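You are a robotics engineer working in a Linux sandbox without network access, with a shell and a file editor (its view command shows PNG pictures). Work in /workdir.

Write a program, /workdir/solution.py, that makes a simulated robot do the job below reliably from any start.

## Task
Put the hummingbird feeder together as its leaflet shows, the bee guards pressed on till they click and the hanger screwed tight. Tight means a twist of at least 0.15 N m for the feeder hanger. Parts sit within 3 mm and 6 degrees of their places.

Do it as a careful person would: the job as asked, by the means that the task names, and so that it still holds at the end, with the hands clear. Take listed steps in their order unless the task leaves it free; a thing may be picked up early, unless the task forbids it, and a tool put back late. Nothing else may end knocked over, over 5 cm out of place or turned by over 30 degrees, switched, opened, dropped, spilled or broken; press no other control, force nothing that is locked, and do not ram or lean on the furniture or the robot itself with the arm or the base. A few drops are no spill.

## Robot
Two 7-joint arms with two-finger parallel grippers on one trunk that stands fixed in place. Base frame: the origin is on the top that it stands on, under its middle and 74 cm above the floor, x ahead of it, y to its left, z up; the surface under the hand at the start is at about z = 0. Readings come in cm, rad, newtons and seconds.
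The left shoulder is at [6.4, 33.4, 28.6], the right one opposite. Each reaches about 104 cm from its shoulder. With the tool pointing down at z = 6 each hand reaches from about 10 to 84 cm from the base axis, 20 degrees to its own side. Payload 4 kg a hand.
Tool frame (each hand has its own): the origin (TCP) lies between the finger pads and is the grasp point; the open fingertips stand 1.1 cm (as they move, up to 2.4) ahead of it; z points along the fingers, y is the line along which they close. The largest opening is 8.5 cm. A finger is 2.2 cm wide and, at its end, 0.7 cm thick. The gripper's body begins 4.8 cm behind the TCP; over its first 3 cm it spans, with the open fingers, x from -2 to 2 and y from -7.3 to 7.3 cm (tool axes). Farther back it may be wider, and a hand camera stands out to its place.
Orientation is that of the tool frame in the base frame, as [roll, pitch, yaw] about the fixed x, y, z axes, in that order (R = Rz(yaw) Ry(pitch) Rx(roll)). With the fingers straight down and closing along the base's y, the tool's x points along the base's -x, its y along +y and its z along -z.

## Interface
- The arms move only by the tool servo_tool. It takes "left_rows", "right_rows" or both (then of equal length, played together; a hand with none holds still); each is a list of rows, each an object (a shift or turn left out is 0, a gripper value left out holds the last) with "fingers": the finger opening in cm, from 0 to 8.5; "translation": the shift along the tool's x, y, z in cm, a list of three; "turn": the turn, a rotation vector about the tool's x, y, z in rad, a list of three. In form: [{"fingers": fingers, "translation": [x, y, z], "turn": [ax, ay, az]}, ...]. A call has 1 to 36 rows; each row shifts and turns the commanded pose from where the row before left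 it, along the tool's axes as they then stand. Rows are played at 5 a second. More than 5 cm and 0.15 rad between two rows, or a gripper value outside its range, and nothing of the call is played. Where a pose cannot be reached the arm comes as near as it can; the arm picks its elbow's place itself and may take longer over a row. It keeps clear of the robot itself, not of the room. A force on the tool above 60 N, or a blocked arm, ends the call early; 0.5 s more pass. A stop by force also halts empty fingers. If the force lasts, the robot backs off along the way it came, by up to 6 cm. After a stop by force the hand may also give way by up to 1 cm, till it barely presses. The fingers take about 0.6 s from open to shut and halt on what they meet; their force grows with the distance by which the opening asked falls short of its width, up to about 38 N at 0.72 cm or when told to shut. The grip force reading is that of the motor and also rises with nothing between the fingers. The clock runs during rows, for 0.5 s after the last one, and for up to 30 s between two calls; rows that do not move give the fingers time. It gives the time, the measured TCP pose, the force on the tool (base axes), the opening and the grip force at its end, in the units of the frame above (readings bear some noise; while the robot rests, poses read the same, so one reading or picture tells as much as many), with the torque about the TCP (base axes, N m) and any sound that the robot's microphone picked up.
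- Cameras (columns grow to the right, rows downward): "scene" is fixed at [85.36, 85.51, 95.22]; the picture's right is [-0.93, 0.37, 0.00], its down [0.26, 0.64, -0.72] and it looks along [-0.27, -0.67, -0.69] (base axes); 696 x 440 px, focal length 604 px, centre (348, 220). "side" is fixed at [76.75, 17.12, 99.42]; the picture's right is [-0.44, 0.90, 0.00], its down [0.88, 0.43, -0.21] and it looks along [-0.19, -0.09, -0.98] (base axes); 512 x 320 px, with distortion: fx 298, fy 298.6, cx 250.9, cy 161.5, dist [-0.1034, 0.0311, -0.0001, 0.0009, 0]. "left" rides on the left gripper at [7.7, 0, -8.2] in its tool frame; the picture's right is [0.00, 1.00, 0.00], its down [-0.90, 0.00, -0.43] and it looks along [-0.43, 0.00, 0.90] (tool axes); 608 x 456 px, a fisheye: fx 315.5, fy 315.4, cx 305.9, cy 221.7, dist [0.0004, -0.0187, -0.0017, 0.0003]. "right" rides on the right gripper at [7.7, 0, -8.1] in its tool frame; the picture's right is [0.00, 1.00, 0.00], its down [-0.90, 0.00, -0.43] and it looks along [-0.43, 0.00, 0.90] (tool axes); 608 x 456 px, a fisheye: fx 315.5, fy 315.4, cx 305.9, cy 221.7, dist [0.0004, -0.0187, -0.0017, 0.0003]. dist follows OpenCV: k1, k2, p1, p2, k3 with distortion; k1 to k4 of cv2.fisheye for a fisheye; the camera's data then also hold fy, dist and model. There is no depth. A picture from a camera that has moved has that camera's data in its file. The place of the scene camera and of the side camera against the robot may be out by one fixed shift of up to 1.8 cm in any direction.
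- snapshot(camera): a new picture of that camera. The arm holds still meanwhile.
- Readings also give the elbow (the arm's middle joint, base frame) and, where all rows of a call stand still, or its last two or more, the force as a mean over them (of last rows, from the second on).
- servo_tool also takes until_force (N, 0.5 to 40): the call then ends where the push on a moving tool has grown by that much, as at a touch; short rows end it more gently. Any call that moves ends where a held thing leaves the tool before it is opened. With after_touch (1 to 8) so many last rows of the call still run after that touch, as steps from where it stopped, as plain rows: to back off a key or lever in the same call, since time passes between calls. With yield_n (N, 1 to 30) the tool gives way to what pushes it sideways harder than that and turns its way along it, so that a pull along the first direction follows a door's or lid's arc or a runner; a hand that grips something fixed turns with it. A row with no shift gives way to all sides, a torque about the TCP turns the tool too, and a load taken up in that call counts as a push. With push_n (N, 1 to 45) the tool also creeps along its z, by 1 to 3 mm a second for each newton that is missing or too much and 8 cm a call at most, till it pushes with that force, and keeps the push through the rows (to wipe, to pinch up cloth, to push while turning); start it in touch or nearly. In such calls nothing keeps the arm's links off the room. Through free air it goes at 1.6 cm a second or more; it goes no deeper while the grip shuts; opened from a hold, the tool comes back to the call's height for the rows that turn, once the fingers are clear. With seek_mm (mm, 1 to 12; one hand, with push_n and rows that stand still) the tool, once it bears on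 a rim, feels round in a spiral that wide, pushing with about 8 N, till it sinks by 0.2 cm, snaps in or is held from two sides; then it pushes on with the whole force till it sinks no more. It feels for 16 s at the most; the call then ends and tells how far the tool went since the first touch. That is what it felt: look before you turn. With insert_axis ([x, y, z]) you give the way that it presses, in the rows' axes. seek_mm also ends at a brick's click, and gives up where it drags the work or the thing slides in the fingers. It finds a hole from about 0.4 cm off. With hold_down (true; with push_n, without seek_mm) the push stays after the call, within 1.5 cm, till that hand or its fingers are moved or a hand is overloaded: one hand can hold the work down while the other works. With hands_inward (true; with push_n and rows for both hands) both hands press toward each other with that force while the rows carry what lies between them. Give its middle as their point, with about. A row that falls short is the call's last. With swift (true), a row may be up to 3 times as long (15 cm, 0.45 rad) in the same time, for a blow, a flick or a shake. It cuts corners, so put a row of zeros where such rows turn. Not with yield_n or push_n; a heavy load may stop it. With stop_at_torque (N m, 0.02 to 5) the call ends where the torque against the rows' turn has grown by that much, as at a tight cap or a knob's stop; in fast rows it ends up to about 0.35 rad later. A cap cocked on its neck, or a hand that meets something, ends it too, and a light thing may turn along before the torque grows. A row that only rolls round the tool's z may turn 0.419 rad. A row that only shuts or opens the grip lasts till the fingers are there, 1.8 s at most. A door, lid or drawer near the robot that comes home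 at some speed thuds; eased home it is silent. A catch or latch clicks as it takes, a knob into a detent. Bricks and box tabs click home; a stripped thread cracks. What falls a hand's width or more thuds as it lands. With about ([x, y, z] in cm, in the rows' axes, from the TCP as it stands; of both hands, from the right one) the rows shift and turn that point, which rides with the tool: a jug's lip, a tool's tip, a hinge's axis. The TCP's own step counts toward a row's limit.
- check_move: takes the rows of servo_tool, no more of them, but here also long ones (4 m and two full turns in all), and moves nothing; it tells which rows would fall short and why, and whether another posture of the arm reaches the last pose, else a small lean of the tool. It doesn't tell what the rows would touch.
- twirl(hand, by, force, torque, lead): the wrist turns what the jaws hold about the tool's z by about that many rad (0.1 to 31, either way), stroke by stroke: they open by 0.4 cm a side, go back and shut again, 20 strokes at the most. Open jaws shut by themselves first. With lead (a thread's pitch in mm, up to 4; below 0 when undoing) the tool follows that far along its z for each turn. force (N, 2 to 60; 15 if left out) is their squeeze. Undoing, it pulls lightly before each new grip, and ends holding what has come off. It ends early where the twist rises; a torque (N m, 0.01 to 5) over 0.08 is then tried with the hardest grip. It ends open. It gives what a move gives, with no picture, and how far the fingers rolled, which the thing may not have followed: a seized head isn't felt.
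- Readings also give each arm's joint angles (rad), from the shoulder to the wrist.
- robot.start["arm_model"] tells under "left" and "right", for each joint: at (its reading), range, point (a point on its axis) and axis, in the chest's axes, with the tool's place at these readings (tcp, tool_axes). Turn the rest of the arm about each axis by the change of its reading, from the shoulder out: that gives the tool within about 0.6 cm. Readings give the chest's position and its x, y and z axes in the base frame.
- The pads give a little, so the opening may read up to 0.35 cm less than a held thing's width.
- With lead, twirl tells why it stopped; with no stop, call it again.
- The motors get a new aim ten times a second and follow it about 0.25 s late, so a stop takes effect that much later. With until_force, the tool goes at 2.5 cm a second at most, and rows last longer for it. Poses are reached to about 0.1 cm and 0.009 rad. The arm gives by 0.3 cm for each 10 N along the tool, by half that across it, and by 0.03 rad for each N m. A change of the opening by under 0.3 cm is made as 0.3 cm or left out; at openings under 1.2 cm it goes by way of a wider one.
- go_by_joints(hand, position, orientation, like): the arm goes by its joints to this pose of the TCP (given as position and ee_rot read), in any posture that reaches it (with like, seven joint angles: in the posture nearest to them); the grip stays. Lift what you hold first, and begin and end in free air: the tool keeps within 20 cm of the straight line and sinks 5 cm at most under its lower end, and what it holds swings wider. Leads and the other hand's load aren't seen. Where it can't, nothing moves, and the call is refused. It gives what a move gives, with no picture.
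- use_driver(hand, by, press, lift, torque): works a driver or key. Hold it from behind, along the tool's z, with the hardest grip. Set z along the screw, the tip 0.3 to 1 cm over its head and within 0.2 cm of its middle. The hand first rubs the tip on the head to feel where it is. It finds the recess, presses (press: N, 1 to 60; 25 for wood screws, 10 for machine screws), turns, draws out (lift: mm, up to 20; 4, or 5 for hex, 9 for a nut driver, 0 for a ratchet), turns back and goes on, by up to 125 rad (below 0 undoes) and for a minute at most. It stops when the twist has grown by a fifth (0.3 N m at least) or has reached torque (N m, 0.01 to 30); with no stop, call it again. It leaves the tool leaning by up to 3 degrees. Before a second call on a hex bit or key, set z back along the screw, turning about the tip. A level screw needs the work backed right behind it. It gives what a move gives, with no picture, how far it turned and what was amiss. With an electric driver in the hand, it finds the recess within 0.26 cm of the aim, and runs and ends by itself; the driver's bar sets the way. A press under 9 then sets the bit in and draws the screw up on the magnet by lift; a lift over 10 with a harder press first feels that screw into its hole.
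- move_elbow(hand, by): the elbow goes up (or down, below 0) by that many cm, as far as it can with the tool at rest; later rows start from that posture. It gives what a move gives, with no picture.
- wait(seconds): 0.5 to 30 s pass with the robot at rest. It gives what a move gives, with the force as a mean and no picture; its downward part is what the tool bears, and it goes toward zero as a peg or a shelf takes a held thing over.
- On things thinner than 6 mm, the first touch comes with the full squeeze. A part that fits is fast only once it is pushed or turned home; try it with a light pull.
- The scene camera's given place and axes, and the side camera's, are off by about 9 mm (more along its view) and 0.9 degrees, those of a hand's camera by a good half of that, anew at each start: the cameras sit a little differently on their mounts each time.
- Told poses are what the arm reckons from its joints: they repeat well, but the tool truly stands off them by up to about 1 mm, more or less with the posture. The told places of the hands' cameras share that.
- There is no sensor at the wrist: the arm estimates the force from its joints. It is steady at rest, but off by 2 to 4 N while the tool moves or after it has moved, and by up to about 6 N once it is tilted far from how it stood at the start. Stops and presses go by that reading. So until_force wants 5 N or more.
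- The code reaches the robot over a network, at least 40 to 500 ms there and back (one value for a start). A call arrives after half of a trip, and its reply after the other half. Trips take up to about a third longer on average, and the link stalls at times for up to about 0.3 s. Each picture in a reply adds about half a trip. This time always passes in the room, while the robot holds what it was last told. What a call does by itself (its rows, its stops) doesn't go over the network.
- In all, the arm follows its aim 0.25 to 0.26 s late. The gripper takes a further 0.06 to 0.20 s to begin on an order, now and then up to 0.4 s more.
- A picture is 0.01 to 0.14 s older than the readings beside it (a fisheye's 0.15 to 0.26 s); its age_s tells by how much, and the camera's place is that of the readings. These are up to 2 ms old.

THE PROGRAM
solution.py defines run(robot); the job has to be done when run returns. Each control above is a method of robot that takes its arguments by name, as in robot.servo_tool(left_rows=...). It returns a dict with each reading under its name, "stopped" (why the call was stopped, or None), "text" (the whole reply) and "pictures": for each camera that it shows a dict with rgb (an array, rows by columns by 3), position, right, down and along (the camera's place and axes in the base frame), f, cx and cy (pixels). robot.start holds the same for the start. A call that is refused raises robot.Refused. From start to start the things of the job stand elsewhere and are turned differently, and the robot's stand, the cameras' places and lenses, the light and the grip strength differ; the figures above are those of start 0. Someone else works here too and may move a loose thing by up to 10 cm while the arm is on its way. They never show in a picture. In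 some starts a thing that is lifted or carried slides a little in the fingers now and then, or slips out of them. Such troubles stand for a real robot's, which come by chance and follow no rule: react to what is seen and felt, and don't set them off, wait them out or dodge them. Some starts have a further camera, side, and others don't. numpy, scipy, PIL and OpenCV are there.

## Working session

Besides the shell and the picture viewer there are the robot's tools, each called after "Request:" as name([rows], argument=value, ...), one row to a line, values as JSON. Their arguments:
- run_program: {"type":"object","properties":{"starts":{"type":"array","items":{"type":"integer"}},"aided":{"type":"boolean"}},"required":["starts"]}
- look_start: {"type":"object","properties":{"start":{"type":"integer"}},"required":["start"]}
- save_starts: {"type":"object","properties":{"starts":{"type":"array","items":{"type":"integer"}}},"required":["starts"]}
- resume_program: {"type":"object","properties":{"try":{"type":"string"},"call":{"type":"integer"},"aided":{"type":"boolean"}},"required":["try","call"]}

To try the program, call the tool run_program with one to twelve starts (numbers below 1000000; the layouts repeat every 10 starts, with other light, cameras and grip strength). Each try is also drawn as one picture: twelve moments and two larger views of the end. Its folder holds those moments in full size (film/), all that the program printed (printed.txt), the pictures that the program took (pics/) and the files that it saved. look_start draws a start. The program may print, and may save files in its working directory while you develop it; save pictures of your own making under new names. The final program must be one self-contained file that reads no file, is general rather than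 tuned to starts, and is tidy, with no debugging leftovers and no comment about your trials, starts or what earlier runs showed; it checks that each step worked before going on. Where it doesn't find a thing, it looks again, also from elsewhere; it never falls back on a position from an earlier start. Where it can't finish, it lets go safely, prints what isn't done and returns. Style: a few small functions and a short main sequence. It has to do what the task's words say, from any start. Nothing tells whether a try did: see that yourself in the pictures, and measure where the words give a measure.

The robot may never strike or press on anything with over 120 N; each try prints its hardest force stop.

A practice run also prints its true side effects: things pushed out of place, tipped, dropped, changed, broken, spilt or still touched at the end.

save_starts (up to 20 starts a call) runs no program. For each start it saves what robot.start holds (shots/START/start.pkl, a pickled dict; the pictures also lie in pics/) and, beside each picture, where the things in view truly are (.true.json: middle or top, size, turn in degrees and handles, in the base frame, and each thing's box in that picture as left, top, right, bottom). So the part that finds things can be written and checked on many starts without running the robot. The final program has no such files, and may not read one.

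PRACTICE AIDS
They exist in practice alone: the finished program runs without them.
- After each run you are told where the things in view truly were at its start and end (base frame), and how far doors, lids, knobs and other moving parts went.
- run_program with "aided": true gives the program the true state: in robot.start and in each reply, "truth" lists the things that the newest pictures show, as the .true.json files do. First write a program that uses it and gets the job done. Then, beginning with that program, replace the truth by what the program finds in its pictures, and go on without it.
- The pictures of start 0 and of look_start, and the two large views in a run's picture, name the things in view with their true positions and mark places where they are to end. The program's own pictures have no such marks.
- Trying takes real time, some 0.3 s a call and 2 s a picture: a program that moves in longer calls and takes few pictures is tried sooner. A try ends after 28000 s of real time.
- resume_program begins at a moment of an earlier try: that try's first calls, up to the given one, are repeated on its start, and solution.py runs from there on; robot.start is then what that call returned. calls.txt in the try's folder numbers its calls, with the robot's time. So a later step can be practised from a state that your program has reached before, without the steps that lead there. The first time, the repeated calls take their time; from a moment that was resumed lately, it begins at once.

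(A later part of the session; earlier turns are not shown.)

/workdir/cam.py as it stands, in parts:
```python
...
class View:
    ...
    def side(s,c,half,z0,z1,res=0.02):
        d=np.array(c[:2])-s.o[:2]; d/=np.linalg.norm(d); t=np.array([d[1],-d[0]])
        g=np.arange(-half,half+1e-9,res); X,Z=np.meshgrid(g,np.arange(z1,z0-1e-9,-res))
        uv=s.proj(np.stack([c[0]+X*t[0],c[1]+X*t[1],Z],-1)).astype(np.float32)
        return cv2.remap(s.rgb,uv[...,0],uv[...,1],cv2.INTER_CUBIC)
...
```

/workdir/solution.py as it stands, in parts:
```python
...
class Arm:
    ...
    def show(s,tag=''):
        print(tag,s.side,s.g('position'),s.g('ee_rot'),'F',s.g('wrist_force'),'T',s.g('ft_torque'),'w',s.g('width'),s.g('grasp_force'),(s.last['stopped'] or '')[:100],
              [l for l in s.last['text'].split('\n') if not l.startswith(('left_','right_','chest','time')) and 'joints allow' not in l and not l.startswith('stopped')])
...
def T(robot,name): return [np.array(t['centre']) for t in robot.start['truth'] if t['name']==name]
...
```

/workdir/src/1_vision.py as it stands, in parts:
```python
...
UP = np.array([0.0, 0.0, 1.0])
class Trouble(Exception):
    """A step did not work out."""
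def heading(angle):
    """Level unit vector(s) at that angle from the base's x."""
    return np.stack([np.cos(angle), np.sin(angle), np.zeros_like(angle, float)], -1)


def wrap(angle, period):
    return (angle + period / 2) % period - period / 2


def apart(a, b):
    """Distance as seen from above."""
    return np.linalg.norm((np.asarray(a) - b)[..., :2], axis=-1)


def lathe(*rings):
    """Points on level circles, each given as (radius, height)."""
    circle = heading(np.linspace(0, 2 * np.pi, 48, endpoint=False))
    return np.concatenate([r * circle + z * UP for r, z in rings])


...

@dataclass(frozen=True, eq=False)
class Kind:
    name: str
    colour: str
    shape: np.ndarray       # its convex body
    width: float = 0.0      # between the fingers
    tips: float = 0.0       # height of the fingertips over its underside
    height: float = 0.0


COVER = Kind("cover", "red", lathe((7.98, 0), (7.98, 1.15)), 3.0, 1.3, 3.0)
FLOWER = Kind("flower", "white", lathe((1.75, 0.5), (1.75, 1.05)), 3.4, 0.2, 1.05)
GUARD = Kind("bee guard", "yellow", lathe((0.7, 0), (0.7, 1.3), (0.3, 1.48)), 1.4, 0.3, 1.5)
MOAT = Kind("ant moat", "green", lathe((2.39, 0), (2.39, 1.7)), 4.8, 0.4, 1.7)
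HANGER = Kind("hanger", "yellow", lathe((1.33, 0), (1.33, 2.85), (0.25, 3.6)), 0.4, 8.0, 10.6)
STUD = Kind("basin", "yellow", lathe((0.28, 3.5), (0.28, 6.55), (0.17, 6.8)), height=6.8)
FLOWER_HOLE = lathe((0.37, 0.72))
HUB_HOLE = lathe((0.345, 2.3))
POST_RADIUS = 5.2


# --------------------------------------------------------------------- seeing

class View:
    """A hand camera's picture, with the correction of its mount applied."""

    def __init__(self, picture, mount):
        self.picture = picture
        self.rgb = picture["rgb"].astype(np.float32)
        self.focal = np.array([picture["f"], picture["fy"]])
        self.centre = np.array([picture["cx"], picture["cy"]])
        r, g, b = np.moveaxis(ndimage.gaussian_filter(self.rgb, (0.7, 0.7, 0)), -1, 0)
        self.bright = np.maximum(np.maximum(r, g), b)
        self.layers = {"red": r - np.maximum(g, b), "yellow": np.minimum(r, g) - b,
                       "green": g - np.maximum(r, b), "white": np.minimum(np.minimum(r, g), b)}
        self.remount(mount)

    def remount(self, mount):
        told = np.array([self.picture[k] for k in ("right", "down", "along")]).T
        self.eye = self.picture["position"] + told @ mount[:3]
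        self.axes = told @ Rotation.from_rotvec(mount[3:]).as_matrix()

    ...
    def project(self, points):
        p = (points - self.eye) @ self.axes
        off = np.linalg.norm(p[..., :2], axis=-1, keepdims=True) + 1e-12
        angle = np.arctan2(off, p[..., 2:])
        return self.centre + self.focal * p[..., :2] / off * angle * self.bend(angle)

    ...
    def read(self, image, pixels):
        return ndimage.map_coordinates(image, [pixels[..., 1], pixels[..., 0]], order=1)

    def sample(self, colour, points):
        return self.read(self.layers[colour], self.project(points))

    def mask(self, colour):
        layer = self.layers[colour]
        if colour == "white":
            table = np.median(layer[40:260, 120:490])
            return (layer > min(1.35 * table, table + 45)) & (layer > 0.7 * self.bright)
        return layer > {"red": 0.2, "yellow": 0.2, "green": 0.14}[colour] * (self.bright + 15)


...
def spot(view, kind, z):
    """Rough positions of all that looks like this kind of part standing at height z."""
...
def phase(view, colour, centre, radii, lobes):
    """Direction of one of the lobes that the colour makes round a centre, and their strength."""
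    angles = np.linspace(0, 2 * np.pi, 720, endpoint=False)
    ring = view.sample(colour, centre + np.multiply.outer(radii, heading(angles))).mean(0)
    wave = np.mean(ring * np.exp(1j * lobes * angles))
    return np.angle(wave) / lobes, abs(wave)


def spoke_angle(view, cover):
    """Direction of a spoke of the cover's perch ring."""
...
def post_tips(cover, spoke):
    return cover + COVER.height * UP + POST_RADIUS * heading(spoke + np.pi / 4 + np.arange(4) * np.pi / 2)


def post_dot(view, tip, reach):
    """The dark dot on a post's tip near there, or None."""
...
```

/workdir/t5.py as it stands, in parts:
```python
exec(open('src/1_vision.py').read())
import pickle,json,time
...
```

```bash
cd /workdir && cp src/1_vision.py v/1_vision_old.py && python3 - <<'EOF'
s=open('src/1_vision.py').read()
a=s.index('@dataclass(frozen=True'); b=s.index('# --------------------------------------------------------------------- seeing')
s=s[:a]+'''@dataclass(frozen=True, eq=False)
class Kind:
    name: str
    colour: str
    shape: np.ndarray           # its convex body
    hole: np.ndarray = None     # the rim of its hole, where that shows from above
    height: float = 0.0
    width: float = 0.0          # between the fingers
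    opening: float = 0.0        # of the fingers before and after holding it
    tips: float = 0.0           # height of the fingertips over its underside
    period: float = 0.2         # between the directions from which it can be taken
    seat: float = 0.0           # height of its underside on the feeder
    aside: tuple = (4.0, 0.0)   # where its place shows beside it, ahead and to the left


STUD = Kind("basin", "yellow", lathe((0.28, 3.5), (0.28, 6.55), (0.17, 6.8)), height=6.8)
COVER = Kind("cover", "red", lathe((7.98, 0), (7.98, 1.15)), lathe((0.345, 2.3)),
             height=3.0, width=3.0, opening=4.6, tips=1.3, seat=2.8, aside=(3.0, 15.5))
FLOWER = Kind("flower", "white", lathe((1.75, 0.5), (1.75, 1.05)), lathe((0.37, 0.72)),
              height=1.05, width=3.4, opening=4.7, tips=0.22, period=np.pi / 5, seat=3.97)
GUARD = Kind("bee guard", "yellow", lathe((0.7, 0), (0.7, 1.3), (0.3, 1.48)),
             height=1.5, width=1.4, opening=2.6, tips=0.4, seat=4.9, aside=(2.0, 0.0))
MOAT = Kind("ant moat", "green", lathe((2.39, 0), (2.39, 1.7)),
            height=1.7, width=4.8, opening=6.0, tips=0.5, seat=5.15, aside=(5.0, 0.0))
HANGER = Kind("hanger", "yellow", lathe((1.33, 0), (1.33, 2.85), (0.25, 3.6)),
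              height=10.6, width=0.4, opening=3.6, tips=8.0, period=np.pi, seat=5.9)
LOOSE = (FLOWER, GUARD, MOAT, HANGER)

STUD_END = lathe((0.28, 5.6), (0.28, 6.55), (0.17, 6.8))
HANGER_ROOM = lathe(*[(1.35, z) for z in np.linspace(0, 10.6, 12)])
FEEDER_ROOM = lathe((7.4, -2.0), (7.4, -1.0), (7.4, 0), (10.3, 0.3), (10.3, 1.0), (8, 1.2), (6, 3.6))
POST_RADIUS = 5.2
RING_HEIGHT, RING_RADIUS = 9.25, 1.15


'''+s[b:]
s+='''

def ring_angle(view, hanger):
    """Direction of the plane of the hanger's ring."""
    angles, round_ring = np.linspace(0, np.pi, 90, endpoint=False), np.linspace(0, 2 * np.pi, 60)
    across = np.multiply.outer(np.cos(round_ring), heading(angles))
    upward = np.multiply.outer(np.sin(round_ring), UP)[:, None]
    shine = view.sample("yellow", hanger + RING_HEIGHT * UP + RING_RADIUS * (across + upward))
    return angles[np.sqrt(np.maximum(shine, 0)).mean(0).argmax()]


def measure(view, kind, guess):
    """Exact position of a part near the guess, and the direction of its petal or ring."""
    if kind.hole is None:
        position, share = fit([view], kind.colour, kind.shape, guess)
    else:
        position, share = fit([view], kind.colour, kind.hole, guess, sign=-1, spans=(4, 3, 2))
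    if share < 0.45:
        raise Trouble(f"the {kind.name} is not where it was")
    if kind is FLOWER:
        return position, phase(view, "white", position + FLOWER.height * UP, [1.55, 1.7, 1.9], 5)[0]
    return position, ring_angle(view, position) if kind is HANGER else 0.0


def agree(views, kind, z):
    """Positions at which two or more of the views show such a part."""
    seen = [(score, position, view) for view in views for score, position in spot(view, kind, z)]
    found = []
    for _, position, _ in sorted(seen, key=lambda item: -item[0]):
        same = {view: other for _, other, view in seen if apart(other, position) < 0.8}
        if len(same) > 1 and all(apart(position, known) > 1.2 for known in found):
            found.append(np.mean(list(same.values()), axis=0))
    return found
'''
open('src/1_vision.py','w').write(s)
EOF
cat > src/2_hand.py <<'EOF'


# ------------------------------------------------------------------ the hands

CLEAR = 12.0        # height that passes over all that stands on the table
READY_JOINTS = [0.0, 0.4, 0.0, 1.4, 0.0, 1.35, 0.0]


def attitude(yaw, lean):
    """Tool axes with the fingers down, the camera toward yaw and the body leaning that way."""
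    return Rotation.from_euler("xyz", [np.pi, lean, yaw]).as_matrix()


def finger_length(opening):
    """How far the fingertips stand ahead of the TCP."""
    return np.interp(opening, [1.4, 3.0, 3.6, 4.8, 8.5], [2.45, 2.38, 2.33, 2.15, 1.1])


@dataclass
class Load:
    """What a hand holds, where it took it and how it sits in the fingers."""
    kind: Kind
    taken_at: np.ndarray
    offset: np.ndarray
    turn: float


class Hand:
    """One arm with its gripper and its camera."""

    def __init__(self, robot, side):
        self.robot, self.side, self.reply = robot, side, robot.start
        self.outward = 1.0 if side == "left" else -1.0
        self.shoulder = np.array([6.4, 33.4 * self.outward, 28.6])
        _, self.lean, self.yaw = self.reading("ee_rot")
        self.mount = np.zeros(6)
        self.load = None
        self.failures = 0
        self.clicked = False

    def reading(self, name):
        return np.array(self.reply[f"{self.side}_{name}"], float)

    @property
    def position(self):
        return self.reading("position")

    @property
    def axes(self):
        return Rotation.from_euler("xyz", self.reading("ee_rot")).as_matrix()

    def servo(self, rows, **options):
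        self.reply = self.robot.servo_tool(**{f"{self.side}_rows": rows}, **options)
        self.clicked |= "snap" in str(self.reply.get("heard"))

    def slide(self, position, yaw=None, lean=None, step=3.5, **options):
        """Move straight toward a pose, as far as it goes."""
        roll, pitch, now = self.reading("ee_rot")
        start = np.append(self.position, [roll % (2 * np.pi), pitch, self.yaw + wrap(now - self.yaw, 2 * np.pi)])
        self.yaw, self.lean = self.yaw if yaw is None else yaw, self.lean if lean is None else lean
        goal = np.append(position, [np.pi, self.lean, self.yaw])
        count = 1 + int(max(np.linalg.norm((goal - start)[:3]) / step, np.abs(goal - start)[3:].sum() / 0.14))
        poses = np.linspace(start, goal, count + 1)
        turns = Rotation.from_euler("xyz", poses[:, 3:])
        rows = [{"translation": shift.tolist(), "turn": turn.tolist()} for shift, turn in zip(
            turns[:-1].inv().apply(np.diff(poses[:, :3], axis=0)), (turns[:-1].inv() * turns[1:]).as_rotvec())]
        for first in range(0, count, 36):
            self.servo(rows[first:first + 36], **options)
            if self.reply["stopped"]:
                break

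    def go(self, position, yaw=None, lean=None, within=0.5, **options):
        """Move straight to a pose and check that the hand is there."""
        for _ in range(3):
            self.slide(position, yaw, lean, **options)
            if self.reply["stopped"]:
                raise Trouble(f"the {self.side} hand was stopped: {self.reply['stopped']}")
            miss = np.linalg.norm(self.position - position)
            askew = Rotation.from_matrix(self.axes.T @ attitude(self.yaw, self.lean)).magnitude()
            if miss < within and askew < 0.02:
                return
        if miss > max(within, 0.25) or askew > 0.04:
            raise Trouble(f"the {self.side} hand does not reach there")

    def nudge(self, shift, roll=0.0):
        """Shift the pose that the arm is told, whether or not the hand can follow."""
        self.servo([{"translation": (shift @ self.axes / 2).tolist(), "turn": [0.0, 0.0, roll / 2]}] * 2)
        self.yaw -= roll

    def rise(self, z):
        if self.position[2] < z:
            self.go(np.append(self.position[:2], z))

    def grip(self, opening):
        self.servo([{"fingers": opening}])

    def weigh(self):
        self.reply = self.robot.wait(seconds=0.5)
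        return self.reading("mean force")

    def look(self):
        self.reply = self.robot.wait(seconds=0.5)
        return View(self.robot.snapshot(camera=self.side)["pictures"][self.side], self.mount)

    def ready(self):
        """Bring the arm to its waiting place, in the posture that it works from."""
        self.rise(36.0)
        self.reply = self.robot.go_by_joints(hand=self.side, position=[46.0, 30.0 * self.outward, 34.0],
                                             orientation=[np.pi, 0.0, 0.0], like=READY_JOINTS)
        self.yaw = self.lean = 0.0

    def let_go(self):
        """Set down what the fingers still hold where it was taken, and get clear."""
        load, self.load = self.load, None
        self.reply = self.robot.wait(seconds=0.5)
        if load and abs(self.reading("width") - load.kind.width) < 0.3:
            if apart(self.position, load.taken_at[:3]) > 1:
                self.slide(np.append(self.position[:2], load.taken_at[2] + CLEAR))
                self.slide(load.taken_at[:3] + CLEAR * UP, *load.taken_at[3:])
            self.slide(load.taken_at[:3], step=0.5, until_force=6)
        self.grip(load.kind.opening if load else max(float(self.reading("width")), HANGER.opening))
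        self.slide(np.append(self.position[:2], 24.0))
EOF
cat > src/3_steps.py <<'EOF'


# ------------------------------------------------------------- finding things

class Feeder:
    """Where the feeder stands, as last seen."""

    def __init__(self):
        self.position = None    # of the cover's underside, once it is on
        self.spoke = 0.0

    def update(self, view, guess):
        position, share = fit([view], "red", COVER.shape, guess, spans=(12, 5, 3))
        if share < 0.4:
            raise Trouble("the feeder is not where it was")
        self.position = position
        self.spoke += wrap(spoke_angle(view, position) - self.spoke, np.pi / 2)

    def places(self, kind):
        points = post_tips(self.position, self.spoke) if kind in (FLOWER, GUARD) else [self.position]
        return [np.append(point[:2], kind.seat) for point in points]


def survey(hand):
    """Pictures of this hand's side of the table, from other places after each failure."""
    x = (45.0, 52.0, 41.0)[hand.failures % 3]
    sides = np.array([2.0, 15.0, 28.0]) * hand.outward - (0.0, 5.0)[hand.failures % 2] * hand.outward
    hand.rise(20.0)
    views = []
    for y in sides if abs(hand.position[1]) < 15 else sides[::-1]:
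        hand.go([x, y, 25.0], 0.0, -0.25)
        views.append(hand.look())
    return views


def choose(hand, found, kind):
    if not found:
        raise Trouble(f"no {kind.name} is in sight")
    return found[hand.failures % len(found)]


def calibrate(hand, cover):
    """Find how the camera really sits on the hand, from the dots on the cover's posts."""
    views, marks, spoke = [], [], None
    for yaw, lean, back, rise in ((0, 0, 0, 16), (1.5, 0, 2, 10), (0, -0.4, 2, 10), (-1.5, 0, 2, 10), (0, 0, 3, 8)):
        hand.go(cover + rise * UP - back * heading(yaw), yaw, lean)
        view = hand.look()
        rough, _ = match(view, view.mask("red"), COVER.shape, cover, 30)
        seen, _ = fit([view], "red", COVER.shape, rough, free=3, spans=(12, 8, 4, 2))
        angle = spoke_angle(view, seen)
        spoke = angle if spoke is None else spoke + wrap(angle - spoke, np.pi / 2)
        dots = [post_dot(view, tip, 0.4) for tip in post_tips(seen, spoke)]
        marks += [(view, post, view.project(dot)) for post, dot in enumerate(dots) if dot is not None]
        views.append(view)

    def misses(unknown):
        for view in views:
            view.remount(unknown[:6])
        tips = post_tips(unknown[6:9], unknown[9])
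        return np.concatenate([view.project(tips[post]) - pixel for view, post, pixel in marks]
                              + [unknown[:3] / 3, unknown[3:6] / 0.05])

    best = least_squares(misses, [*np.zeros(6), *cover, spoke], loss="cauchy", f_scale=0.5, x_scale="jac")
    errors = np.linalg.norm(best.fun[:-6].reshape(-1, 2), axis=1)
    if np.sum(errors < 1.0) < 13 or abs(best.x[8] - cover[2]) > 0.35:
        raise Trouble("the cover's posts are not seen clearly")
    hand.mount = best.x[:6]


def get_bearings(hand, height):
    """Find the cover at that height and calibrate the camera on it."""
    found = [position for view in survey(hand) for _, position in spot(view, COVER, height)]
    calibrate(hand, choose(hand, found, COVER))


def stud_place(view, guess):
    """Where the basin stands, from the end of its stud."""
    rough, _ = match(view, view.mask("yellow"), STUD_END, guess * [1, 1, 0], 10)
    position, share = fit([view], "yellow", STUD_END, rough, spans=(3, 2, 2))
    if share < 0.5:
        raise Trouble("the basin's stud is not where it was")
    return position


def inspect(hand, feeder):
    """Look down on the feeder; search for it if it is gone."""
    for search in (False, True):
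        if search or feeder.position is None:
            feeder.position = choose(hand, agree(survey(hand), COVER, COVER.seat), COVER)
        hand.rise(21.0)
        hand.go(np.append(feeder.position[:2] - [3.0, 0.0], 21.0), 0.0, 0.0)
        view = hand.look()
        try:
            feeder.update(view, feeder.position)
            return view
        except Trouble:
            if search:
                raise


def seated(view, kind, place):
    position, score = match(view, view.mask(kind.colour), kind.shape, place, 10)
    return score > 0.45 and apart(position, place) < 0.4


# --------------------------------------------------------- taking and placing

def grip_pose(kind, position, yaw, lean):
    tips = position + (kind.tips + 1.1 * abs(np.sin(lean))) * UP
    return tips - finger_length(kind.width) * attitude(yaw, lean)[:, 2]


def best_grip(kind, position, turn, obstacles):
    """The yaw and lean that keep the gripper clear of the obstacles and of the leaflet behind."""
    leaflet = position + [(-3.5 - z / 2, y, z) for z in range(27) for y in range(-15, 16)]
    points = np.concatenate([leaflet, *obstacles])
    half = kind.opening / 2
    # boxes from the fingers to the camera: middle and half depth in x, half width in y, end in z
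    boxes = np.array([(0, 1.1, half + 1.1, 2.5), (0, 2, half + 4, -1.3), (0, 2, 7, -4),
                      (0, 4.2, 4.5, -6.5), (7, 3.5, 3, -5.5)]).T[..., None]

    def clearance(yaw, lean):
        x, y, z = ((points - grip_pose(kind, position, yaw, lean)) @ attitude(yaw, lean)).T
        return np.max([abs(x - boxes[0]) - boxes[1], abs(y) - boxes[2], z - boxes[3]], axis=0).min()

    first = wrap(turn + (np.pi / 2 if kind is FLOWER else 0), kind.period)
    grips = [(yaw, lean) for yaw in first + kind.period * np.arange(-8, 9) if abs(yaw) < 1.65
             for lean in ((0.0,) if kind in (COVER, HANGER) else (0.0, -0.25, 0.25, -0.4, 0.4))]
    yaw, lean = max(grips, key=lambda grip: min(clearance(*grip), 1.0) - abs(grip[1]) - 0.1 * abs(grip[0]))
    if clearance(yaw, lean) < 0:
        raise Trouble(f"there is no room to take the {kind.name}")
    return yaw, lean


def take(hand, kind, guess, obstacles):
    """Pick a part up from the table."""
    hand.go(guess + [-3.0, 0.0, 15.0 + kind.height / 2], 0.0, 0.0, fingers=kind.opening) if False else None
    hand.grip(kind.opening)
    hand.go(guess + [-2.0, 0.0, 15.0 + kind.height / 2], 0.0, 0.0)
    view = hand.look()
    rough, _ = match(view, view.mask(kind.colour), kind.shape, guess, 12)
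    position, turn = measure(view, kind, rough)
    yaw, lean = best_grip(kind, position, turn, obstacles)
    back = -attitude(yaw, lean)[:, 2]
    hand.go(grip_pose(kind, position, yaw, lean) + (CLEAR + 1 - kind.tips / 2) * back, yaw, lean)
    hand.go(grip_pose(kind, position, yaw, lean) + 3.5 * back, until_force=15)
    position, turn = measure(hand.look(), kind, position)
    goal = grip_pose(kind, position, yaw, lean)
    hand.go(goal + 2.0 * back, within=0.1)
    hand.go(goal, within=0.12, step=0.5, until_force=10)
    hand.grip(0.0)
    hand.load = Load(kind, np.append(goal, [yaw, lean]), (position - hand.position) @ hand.axes, turn - yaw)
    check_hold(hand, hand.look(), 0.35)
    hand.go(goal + 3.5 * back, step=1.5)
    hand.go(goal + CLEAR / back[2] * back, step=2.5)


def check_hold(hand, view, allowed):
    """See that the part is still in the fingers as it was, and note just how it sits."""
    load = hand.load
    if abs(hand.reading("width") - load.kind.width) > 0.25:
        raise Trouble(f"the {load.kind.name} is not in the fingers")
    expected = hand.position + hand.axes @ load.offset
    position, turn = measure(view, load.kind, expected)
    if apart(position, expected) > allowed:
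        raise Trouble(f"the {load.kind.name} has shifted in the fingers")
    load.offset, load.turn = (position - hand.position) @ hand.axes, turn - hand.yaw


def bring(hand, position, yaw=None, **options):
    """Move so that the held part comes to that position."""
    yaw = hand.yaw if yaw is None else yaw
    hand.go(position - attitude(yaw, hand.lean) @ hand.load.offset, yaw, step=3.0, **options)


def hover(hand, place, yaw):
    """Hold the part beside its place, so that both show, and look."""
    ahead, left = hand.load.kind.aside
    beside = place - ahead * heading(yaw) - left * heading(yaw + np.pi / 2)
    bring(hand, np.append(beside[:2], CLEAR), yaw)
    bring(hand, np.append(beside[:2], STUD.height + 1.2))
    view = hand.look()
    check_hold(hand, view, 0.2)
    return view


def lower(hand, place, top):
    """Feel the part down over its post or stud, trying close by where it is blocked, and let go."""
    kind = hand.load.kind
    bring(hand, np.append(place[:2], STUD.height + 1.2))
    for offset in [np.zeros(3), *0.12 * heading(np.arange(6) * np.pi / 3), *0.24 * heading(np.arange(8) * np.pi / 4)]:
        bring(hand, np.append((place + offset)[:2], top + 0.5), within=0.06)
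        goal = hand.position - (top + 0.5 - place[2]) * UP
        for _ in range(2):
            hand.slide(goal - 0.2 * UP, step=0.25, until_force=6)
            if hand.position[2] < goal[2] + 0.2:
                break
        if hand.position[2] < goal[2] + 0.4:
            hand.load = None
            hand.grip(kind.opening)
            hand.rise(hand.position[2] + 4.0)
            return
    raise Trouble(f"the {kind.name} does not go down")


# ------------------------------------------------------------------ the steps

def put_cover(hand, feeder):
    views = survey(hand)
    if agree(views, COVER, COVER.seat) and not agree(views, COVER, 0.0):
        return
    cover = choose(hand, agree(views, COVER, 0.0), COVER)
    basin = choose(hand, agree(views, STUD, 0.0), STUD)
    take(hand, COVER, cover, [])
    basin = stud_place(hover(hand, basin, 0.0), basin)
    feeder.position = basin + COVER.seat * UP
    lower(hand, feeder.position, STUD.height)
    view = inspect(hand, feeder)
    if apart(stud_place(view, feeder.position), feeder.position) > 0.4:
        raise Trouble("the cover is not on the stud")


def empty_places(hand, feeder, kind):
    view = inspect(hand, feeder)
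    return [index for index, place in enumerate(feeder.places(kind)) if not seated(view, kind, place)]


def put_one(hand, feeder, kind, index):
    views = survey(hand)
    found = {other: [p for p in agree(views, other, 0.0) if apart(p, feeder.position) > 7.5] for other in LOOSE}
    guess = choose(hand, found[kind], kind)
    obstacles = [p + (HANGER_ROOM if other is HANGER else other.shape)
                 for other in LOOSE for p in found[other] if apart(p, guess) > 1.0]
    take(hand, kind, guess, obstacles + [feeder.position + FEEDER_ROOM])
    yaw = hand.yaw
    if kind is FLOWER:
        yaw += wrap(feeder.spoke - hand.load.turn - yaw, 2 * np.pi / 5)
    view = hover(hand, feeder.places(kind)[index], yaw)
    feeder.update(view, feeder.position)
    if kind in (FLOWER, GUARD):
        target = post_dot(view, post_tips(feeder.position, feeder.spoke)[index], 0.35)
        if target is None:
            raise Trouble("the post's tip is not seen")
    else:
        target = stud_place(view, feeder.position) + STUD.height * UP
    lower(hand, np.append(target[:2], kind.seat), target[2])


def put_all(hand, feeder, kind):
    """Fill the places for one kind of part, looking after each whether it sits."""
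    empty = empty_places(hand, feeder, kind)
    while empty:
        put_one(hand, feeder, kind, empty[0])
        before, empty = empty, empty_places(hand, feeder, kind)
        if len(empty) >= len(before):
            raise Trouble(f"the {kind.name} does not sit in its place")


def level_toward(start, end):
    return (end - start) * [1, 1, 0] / apart(start, end)


def bear_down(hand, depth, inward=0.0):
    """The shift of the told pose that presses straight down, as the arm gives away from its shoulder."""
    return depth * (0.3 * level_toward(hand.position, hand.shoulder) + inward - UP)


def press_guard(hand, feeder, index):
    """Press a guard home with the shut fingertips, a little toward the feeder's middle."""
    view = inspect(hand, feeder)
    guard, _ = measure(view, GUARD, feeder.places(GUARD)[index])
    touch = guard + (GUARD.height + finger_length(0.0)) * UP
    inward = level_toward(guard, feeder.position)
    hand.grip(0.0)
    hand.go(touch + 4.0 * UP)
    hand.go(touch + 0.7 * UP, within=0.1, until_force=10)
    free, told, hand.clicked = hand.weigh(), np.zeros(3), False
    hand.slide(touch - 0.5 * UP, step=0.2, until_force=5)
    force = hand.weigh() - free
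    while not hand.clicked and force[2] < 46 and told[2] > -4 and abs(hand.position[2] - touch[2]) < 0.7:
        sideways = (force + 0.12 * force[2] * inward) * [1, 1, 0]
        shift = bear_down(hand, 0.25, 0.05 * inward) + 0.012 * sideways
        hand.nudge(shift)
        told += shift
        force = hand.reading("wrist_force") - free
    hand.nudge(-told)
    hand.rise(touch[2] + 4.0)
    if not hand.clicked:
        raise Trouble("a bee guard did not click")


def twist_on(hand, angle):
    """Turn the held hanger on by up to that angle; tell whether it has come tight."""
    steps = max(1, round(angle / 0.2))
    for _ in range(steps):
        hand.nudge(np.zeros(3), angle / steps)
        twists = [hand.reading("ft_torque")[2]]
        while np.mean(twists) > 0.2 - 0.05 / len(twists):
            if len(twists) == 8:
                return True
            hand.nudge(np.zeros(3), 0.02)
            twists.append(hand.reading("ft_torque")[2])
    return False


def tighten(hand, feeder):
    """Screw the hanger down by half turns, pressing the feeder on the table so that it stays."""
    view = inspect(hand, feeder)
    hanger, ring = measure(view, HANGER, feeder.places(HANGER)[0])
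    yaw = wrap(ring, np.pi)
    goal = grip_pose(HANGER, hanger, yaw, 0.0)
    hand.grip(HANGER.opening)
    hand.go(goal + 4.0 * UP, yaw, 0.0)
    for _ in range(12):
        hand.go(goal, yaw, within=0.1, until_force=10)
        hand.grip(0.0)
        if abs(hand.reading("width") - HANGER.width) > 0.25:
            raise Trouble("the hanger's ring is not in the fingers")
        push = bear_down(hand, 0.95)
        hand.nudge(push)
        tight = twist_on(hand, yaw + np.pi / 2)
        hand.nudge(-push)
        goal = hand.position
        hand.grip(HANGER.opening)
        if tight:
            hand.rise(goal[2] + 5.0)
            return
        yaw = hand.yaw + np.pi
        hand.go(goal, yaw)
    raise Trouble("the hanger does not come tight")


def check_all(hand, feeder):
    view = inspect(hand, feeder)
    for kind in (GUARD, HANGER):
        for place in feeder.places(kind):
            if not seated(view, kind, place):
                raise Trouble(f"a {kind.name} is not in its place")


def persist(hand, step, *arguments):
    """Do a step, letting go and beginning anew whenever it fails."""
    for hand.failures in range(8):
        try:
            step(hand, *arguments)
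            return True
        except (Trouble, hand.robot.Refused) as trouble:
            print(f"{step.__name__}: {trouble}")
            hand.let_go()
    return False


def run(robot):
    left, right, feeder = Hand(robot, "left"), Hand(robot, "right"), Feeder()
    steps = [
        ("right arm ready", right, Hand.ready),
        ("left arm ready", left, Hand.ready),
        ("right camera calibrated", right, get_bearings, 0.0),
        ("cover on the basin", right, put_cover, feeder),
        ("right arm out of the way", right, Hand.ready),
        ("left camera calibrated", left, get_bearings, COVER.seat),
        ("flowers on the posts", left, put_all, feeder, FLOWER),
        ("bee guards on the posts", left, put_all, feeder, GUARD),
        *[(f"bee guard {index + 1} pressed home", left, press_guard, feeder, index) for index in range(4)],
        ("ant moat on the stud", left, put_all, feeder, MOAT),
        ("hanger on the stud", left, put_all, feeder, HANGER),
        ("hanger screwed tight", left, tighten, feeder),
        ("last check", left, check_all, feeder),
    ]
    for number, (_, *step) in enumerate(steps):
        if not persist(*step):
            print("Not done:", "; ".join(name for name, *_ in steps[number:]))
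            return
    print("The feeder is put together.")
EOF
sed -i '/if False else None/d' src/3_steps.py
cat > src/9_dev.py <<'EOF'


# ============================ DEV INSTRUMENTATION ============================
import pickle as _pk, functools as _ft
np.set_printoptions(precision=2, suppress=True, linewidth=200)
_S = {'n': 0, 'truth': [], 'hand': None}
def _f(x):
    if isinstance(x, Kind): return x.name
    if isinstance(x, View): return 'v%d' % getattr(x, 'n', -1)
    if isinstance(x, Hand): return x.side[0].upper()
    if isinstance(x, Feeder): return 'F'
    if isinstance(x, (float, np.floating)): return '%.2f' % x
    if isinstance(x, np.ndarray): return str(x) if x.size < 13 else 'arr'
    if isinstance(x, (list, tuple)): return '[' + ' '.join(_f(i) for i in x[:8]) + ']'
    return str(x)
_N = {'cover': 'cover', 'flower': 'flower', 'bee guard': 'guard', 'ant moat': 'moat', 'hanger': 'hanger', 'basin': 'basin'}
def _true(kind, p):
    c = [t for t in _S['truth'] if _N[kind.name] in t['name']]
    if not c: return ''
    t = min(c, key=lambda t: apart(np.array(t['centre']), p))
    return ' TRUE %s z%s yaw %s tilt %s' % (t['centre'][:2], t['foot_top_z'][0], t['yaw'], t['tilt'])
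def _log(name, extra=None):
    fn = globals()[name]
    @_ft.wraps(fn)
    def w(*a, **k):
        try: r = fn(*a, **k)
        except Trouble as e:
            print('  !', name, _f(list(a)), e); raise
        print('  .', name, _f([x for x in a]), '->', _f(r), extra(a, r) if extra else '')
        return r
    globals()[name] = w
_look, _servo, _persist, _fit, _match = Hand.look, Hand.servo, persist, fit, match
def _lk(self):
    self.reply = self.robot.wait(seconds=0.5); _S['calls'] = _S.get('calls', 0) + 2
    r = self.robot.snapshot(camera=self.side)
    v = View(r['pictures'][self.side], self.mount); _S['n'] += 1; v.n = _S['n']; _S['truth'] = r.get('truth', [])
    pic = dict(v.picture); pic['rgb'] = cv2.imencode('.png', pic['rgb'])[1]
    _pk.dump(dict(pic=pic, side=self.side, mount=self.mount, tcp=self.position, R=self.axes, yaw=self.yaw, lean=self.lean, truth=_S['truth'], load=None if not self.load else (self.load.kind.name, self.load.offset), width=self.reading('width')), open('view%03d.pkl' % v.n, 'wb'))
    return v
Hand.look = _lk
def _sv(self, rows, **o):
    _servo(self, rows, **o); r = self.reply
    if r['stopped'] or r.get('heard') or _S.get('verbose'):
        print('    >', r['time_s'], self.side[0], self.position, 'F', self.reading('wrist_force'), 'T', self.reading('ft_torque'), 'w', self.reading('width'), (r['stopped'] or '')[:70], r.get('heard') or '')
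Hand.servo = _sv
def persist(hand, step, *a):
    print('==', hand.reply['time_s'], step.__name__, _f(list(a)))
    _S['verbose'] = step.__name__ in ('press_guard',)
    return _persist(hand, step, *a)
def fit(*a, **k):
    r = _fit(*a, **k); _S['share'] = r[1]; return r
def match(*a, **k):
    r = _match(*a, **k); _S['score'] = r[1]; _S['mpos'] = r[0]; return r
_ls = least_squares
def least_squares(f, x0, **k):
    r = _ls(f, x0, **k)
    if len(x0) == 10: print('  BA', np.round(r.x, 3).tolist(), np.linalg.norm(r.fun[:-6].reshape(-1, 2), axis=1).round(1))
    return r
_nudge = Hand.nudge
def _nd(self, shift, roll=0.0):
    _nudge(self, shift, roll)
    if roll: _S.setdefault('tw', []).append((roll, self.reading('ft_torque')[2], self.reading('wrist_force')[2]))
Hand.nudge = _nd
def _tw(a, r):
    t = _S.pop('tw', []); return 'Fz %.1f ' % np.mean([x[2] for x in t]) + ' '.join(('%d' if x[0] > 0.03 else '(%d)') % round(x[1] * 100) for x in t) + ' ' + str(a[0].position)
_log('measure', lambda a, r: 'share %.2f' % _S['share'] + _true(a[1], r[0]))
_log('stud_place', lambda a, r: 'share %.2f' % _S['share'] + _true(STUD, r))
_log('agree'); _log('best_grip'); _log('twist_on', _tw)
_log('seated', lambda a, r: 'score %.2f off %.2f' % (_S['score'], apart(_S['mpos'], a[2])) + _true(a[1], a[2]))
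_log('check_hold', lambda a, r: 'off %s turn %.2f w %s' % (a[0].load.offset, a[0].load.turn, a[0].reading('width')))
_log('inspect', lambda a, r: '%s spoke %.1f share %.2f' % (a[1].position, np.degrees(a[1].spoke), _S['share']) + _true(COVER, a[1].position))
_log('lower')
EOF
cat > build.sh <<'EOF'
#!/bin/bash
cd /workdir
if [ "$1" = final ]; then cat src/[0-8]*.py > solution.py; else cat src/[0-9]*.py > solution.py; fi
python3 -c "import ast;ast.parse(open('solution.py').read())" && wc -l solution.py
EOF
chmod +x build.sh; ./build.sh; python3 -c "
import pickle
r=pickle.load(open('/workdir/runs/009_start5/gq0.pkl','rb'));print(r['read'].keys()); print(r.keys())"
```

```text
838 solution.py
dict_keys(['stopped', 'text', 'time_s', 'left_position', 'left_ee_rot', 'left_wrist_force', 'left_mean force', 'left_ft_torque', 'left_width', 'left_grasp_force', 'left_joint angles', 'left_elbow', 'right_position', 'right_ee_rot', 'right_wrist_force', 'right_mean force', 'right_ft_torque', 'right_width', 'right_grasp_force', 'right_joint angles', 'right_elbow', 'chest position', 'chest axes', 'truth'])
dict_keys(['stopped', 'text', 'taken', 'truth', 'pictures', 'tcp', 'R', 'read'])
```

Request:
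run_program(starts=[5], aided=true)

```text
start 5: the program ran to its end; ended at 1170 s after 987 calls; force stops 0; side effects: none; picture: runs/013_start5/film.png
truly, at the start (base frame, cm): nectar basin middle [47.9, -4.2, 3.4], turned 61.0 degrees; feeder cover middle [45.6, -31.2, 1.5], turned 119.0 degrees; feeder flower middle [56.2, 10.0, 0.5], turned 83.0 degrees; feeder flower middle [58.6, 21.5, 0.5], turned 112.0 degrees; feeder flower middle [46.2, 10.8, 0.5], turned 128.0 degrees; feeder flower middle [46.0, 17.9, 0.5], turned 127.0 degrees; ant moat middle [48.5, 26.0, 0.9], turned 113.0 degrees; bee guard middle [40.1, 9.7, 0.8], turned 105.0 degrees; bee guard middle [37.8, 21.5, 0.8], turned 109.0 degrees; bee guard middle [33.5, 5.6, 0.8], turned 68.0 degrees; bee guard middle [32.4, 11.5, 0.8], turned 106.0 degrees; feeder hanger middle [40.8, 30.6, 5.3], turned 74.0 degrees; feeder leaflet middle [17.7, -0.8, 13.3], turned 96.0 degrees
truly, at the end (base frame, cm): nectar basin middle [48.2, -4.3, 3.4], turned 58.0 degrees; feeder cover middle [48.2, -4.3, 4.3], turned 117.0 degrees; feeder flower middle [43.3, -2.7, 4.5], turned 114.0 degrees; feeder flower middle [46.6, -9.2, 4.5], turned 113.0 degrees; feeder flower middle [49.8, 0.6, 4.5], turned 119.0 degrees; feeder flower middle [53.1, -6.0, 4.5], turned 113.0 degrees; ant moat middle [48.2, -4.4, 6.0], turned 109.0 degrees; bee guard middle [49.8, 0.6, 5.5], turned 102.0 degrees; bee guard middle [43.3, -2.7, 5.5], turned 106.0 degrees; bee guard middle [53.1, -5.9, 5.5], turned 65.0 degrees; bee guard middle [46.6, -9.2, 5.5], turned 105.0 degrees; feeder hanger middle [48.2, -4.3, 10.9], turned 15.0 degrees; feeder leaflet middle [17.7, -0.8, 13.3], turned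 96.0 degrees; pulp cup middle [32.0, -56.2, 3.5], turned 90.0 degrees
.9] z0.0 yaw 28.0 tilt 0
  . measure [v159 hanger [41.35 30.66  0.  ]] -> [[41.39 30.57  0.  ] 0.42] share 0.85 TRUE [41.5, 30.8] z0.0 yaw 22.0 tilt 0
  . check_hold [L v159 0.35] -> None off [-0.    0.06 10.42] turn 0.03 w 0.41
  . measure [v160 hanger [44.53 -6.01  8.08]] -> [[44.55 -6.01  8.08] 0.42] share 0.96 TRUE [44.7, -5.8] z8.1 yaw 22.0 tilt 0
  . check_hold [L v160 0.20] -> None off [ 0.02  0.06 10.42] turn 0.03 w 0.41
  . stud_place [v160 [48.26 -4.55  2.8 ]] -> [48.2  -4.52  0.  ] share 0.81 TRUE [48.4, -4.3] z0.0 yaw 61.0 tilt 0
  . lower [L [48.2  -4.52  5.9 ] 6.80] -> None 
  . inspect [L F] -> v161 [48.27 -4.54  2.8 ] spoke 29.2 share 0.93 TRUE [48.5, -4.3] z2.8 yaw 120.0 tilt 0
  . seated [v161 hanger [48.27 -4.54  5.9 ]] -> True score 0.76 off 0.07 TRUE [48.5, -4.3] z5.9 yaw 22.0 tilt 0
== 982.0 tighten [F]
  . inspect [L F] -> v162 [48.25 -4.53  2.8 ] spoke 29.0 share 0.92 TRUE [48.5, -4.3] z2.8 yaw 120.0 tilt 0
  . measure [v162 hanger [48.25 -4.53  5.9 ]] -> [[48.14 -4.49  5.9 ] 0.38] share 0.61 TRUE [48.5, -4.3] z5.9 yaw 22.0 tilt 0
  . twist_on [L 1.95] -> False Fz 13.2 -3 -6 0 -7 4 -3 3 14 5 -4 [48.29 -4.27 16.3 ]
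  . twist_on [L 3.14] -> False Fz 13.4 -4 12 10 -1 -1 4 5 -2 4 7 -12 -9 5 -5 4 0 [48.22 -4.42 16.29]
  . twist_on [L 3.14] -> False Fz 14.1 -15 9 6 12 2 2 19 (14) -4 6 10 4 -7 -4 4 5 6 [48.23 -4.32 16.24]
  . twist_on [L 3.12] -> False Fz 13.9 6 -2 -1 0 4 9 -2 -10 0 7 -6 -1 8 2 5 -5 [48.22 -4.3  16.21]
  . twist_on [L 3.14] -> False Fz 14.2 3 -13 5 -3 5 -13 -6 0 4 -9 4 3 -9 6 -2 -3 [48.23 -4.36 16.19]
  . twist_on [L 3.14] -> False Fz 12.7 1 -1 2 5 -8 -2 7 1 0 4 -3 1 -2 2 1 -1 [48.27 -4.28 16.16]
  . twist_on [L 3.14] -> True Fz 13.4 -2 1 -4 3 0 24 (15) (23) (17) (29) (31) (24) (30) [48.16 -4.39 16.16]
== 1167.7 check_all [F]
  . inspect [L F] -> v163 [48.   -4.53  2.8 ] spoke 26.3 share 0.94 TRUE [48.2, -4.3] z2.8 yaw 117.0 tilt 0
  . seated [v163 bee guard [49.67  0.39  4.9 ]] -> True score 0.97 off 0.08 TRUE [49.8, 0.6] z4.7 yaw 102.0 tilt 0
  . seated [v163 bee guard [43.07 -2.86  4.9 ]] -> True score 0.96 off 0.09 TRUE [43.3, -2.7] z4.7 yaw 106.0 tilt 0
  . seated [v163 bee guard [46.32 -9.46  4.9 ]] -> True score 0.95 off 0.09 TRUE [46.6, -9.2] z4.7 yaw 105.0 tilt 0
  . seated [v163 bee guard [52.92 -6.21  4.9 ]] -> True score 0.96 off 0.08 TRUE [53.1, -5.9] z4.7 yaw 65.0 tilt 0
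  . seated [v163 hanger [48.   -4.53  5.9 ]] -> True score 0.78 off 0.07 TRUE [48.2, -4.3] z5.6 yaw 15.0 tilt 0
The feeder is put together.
```

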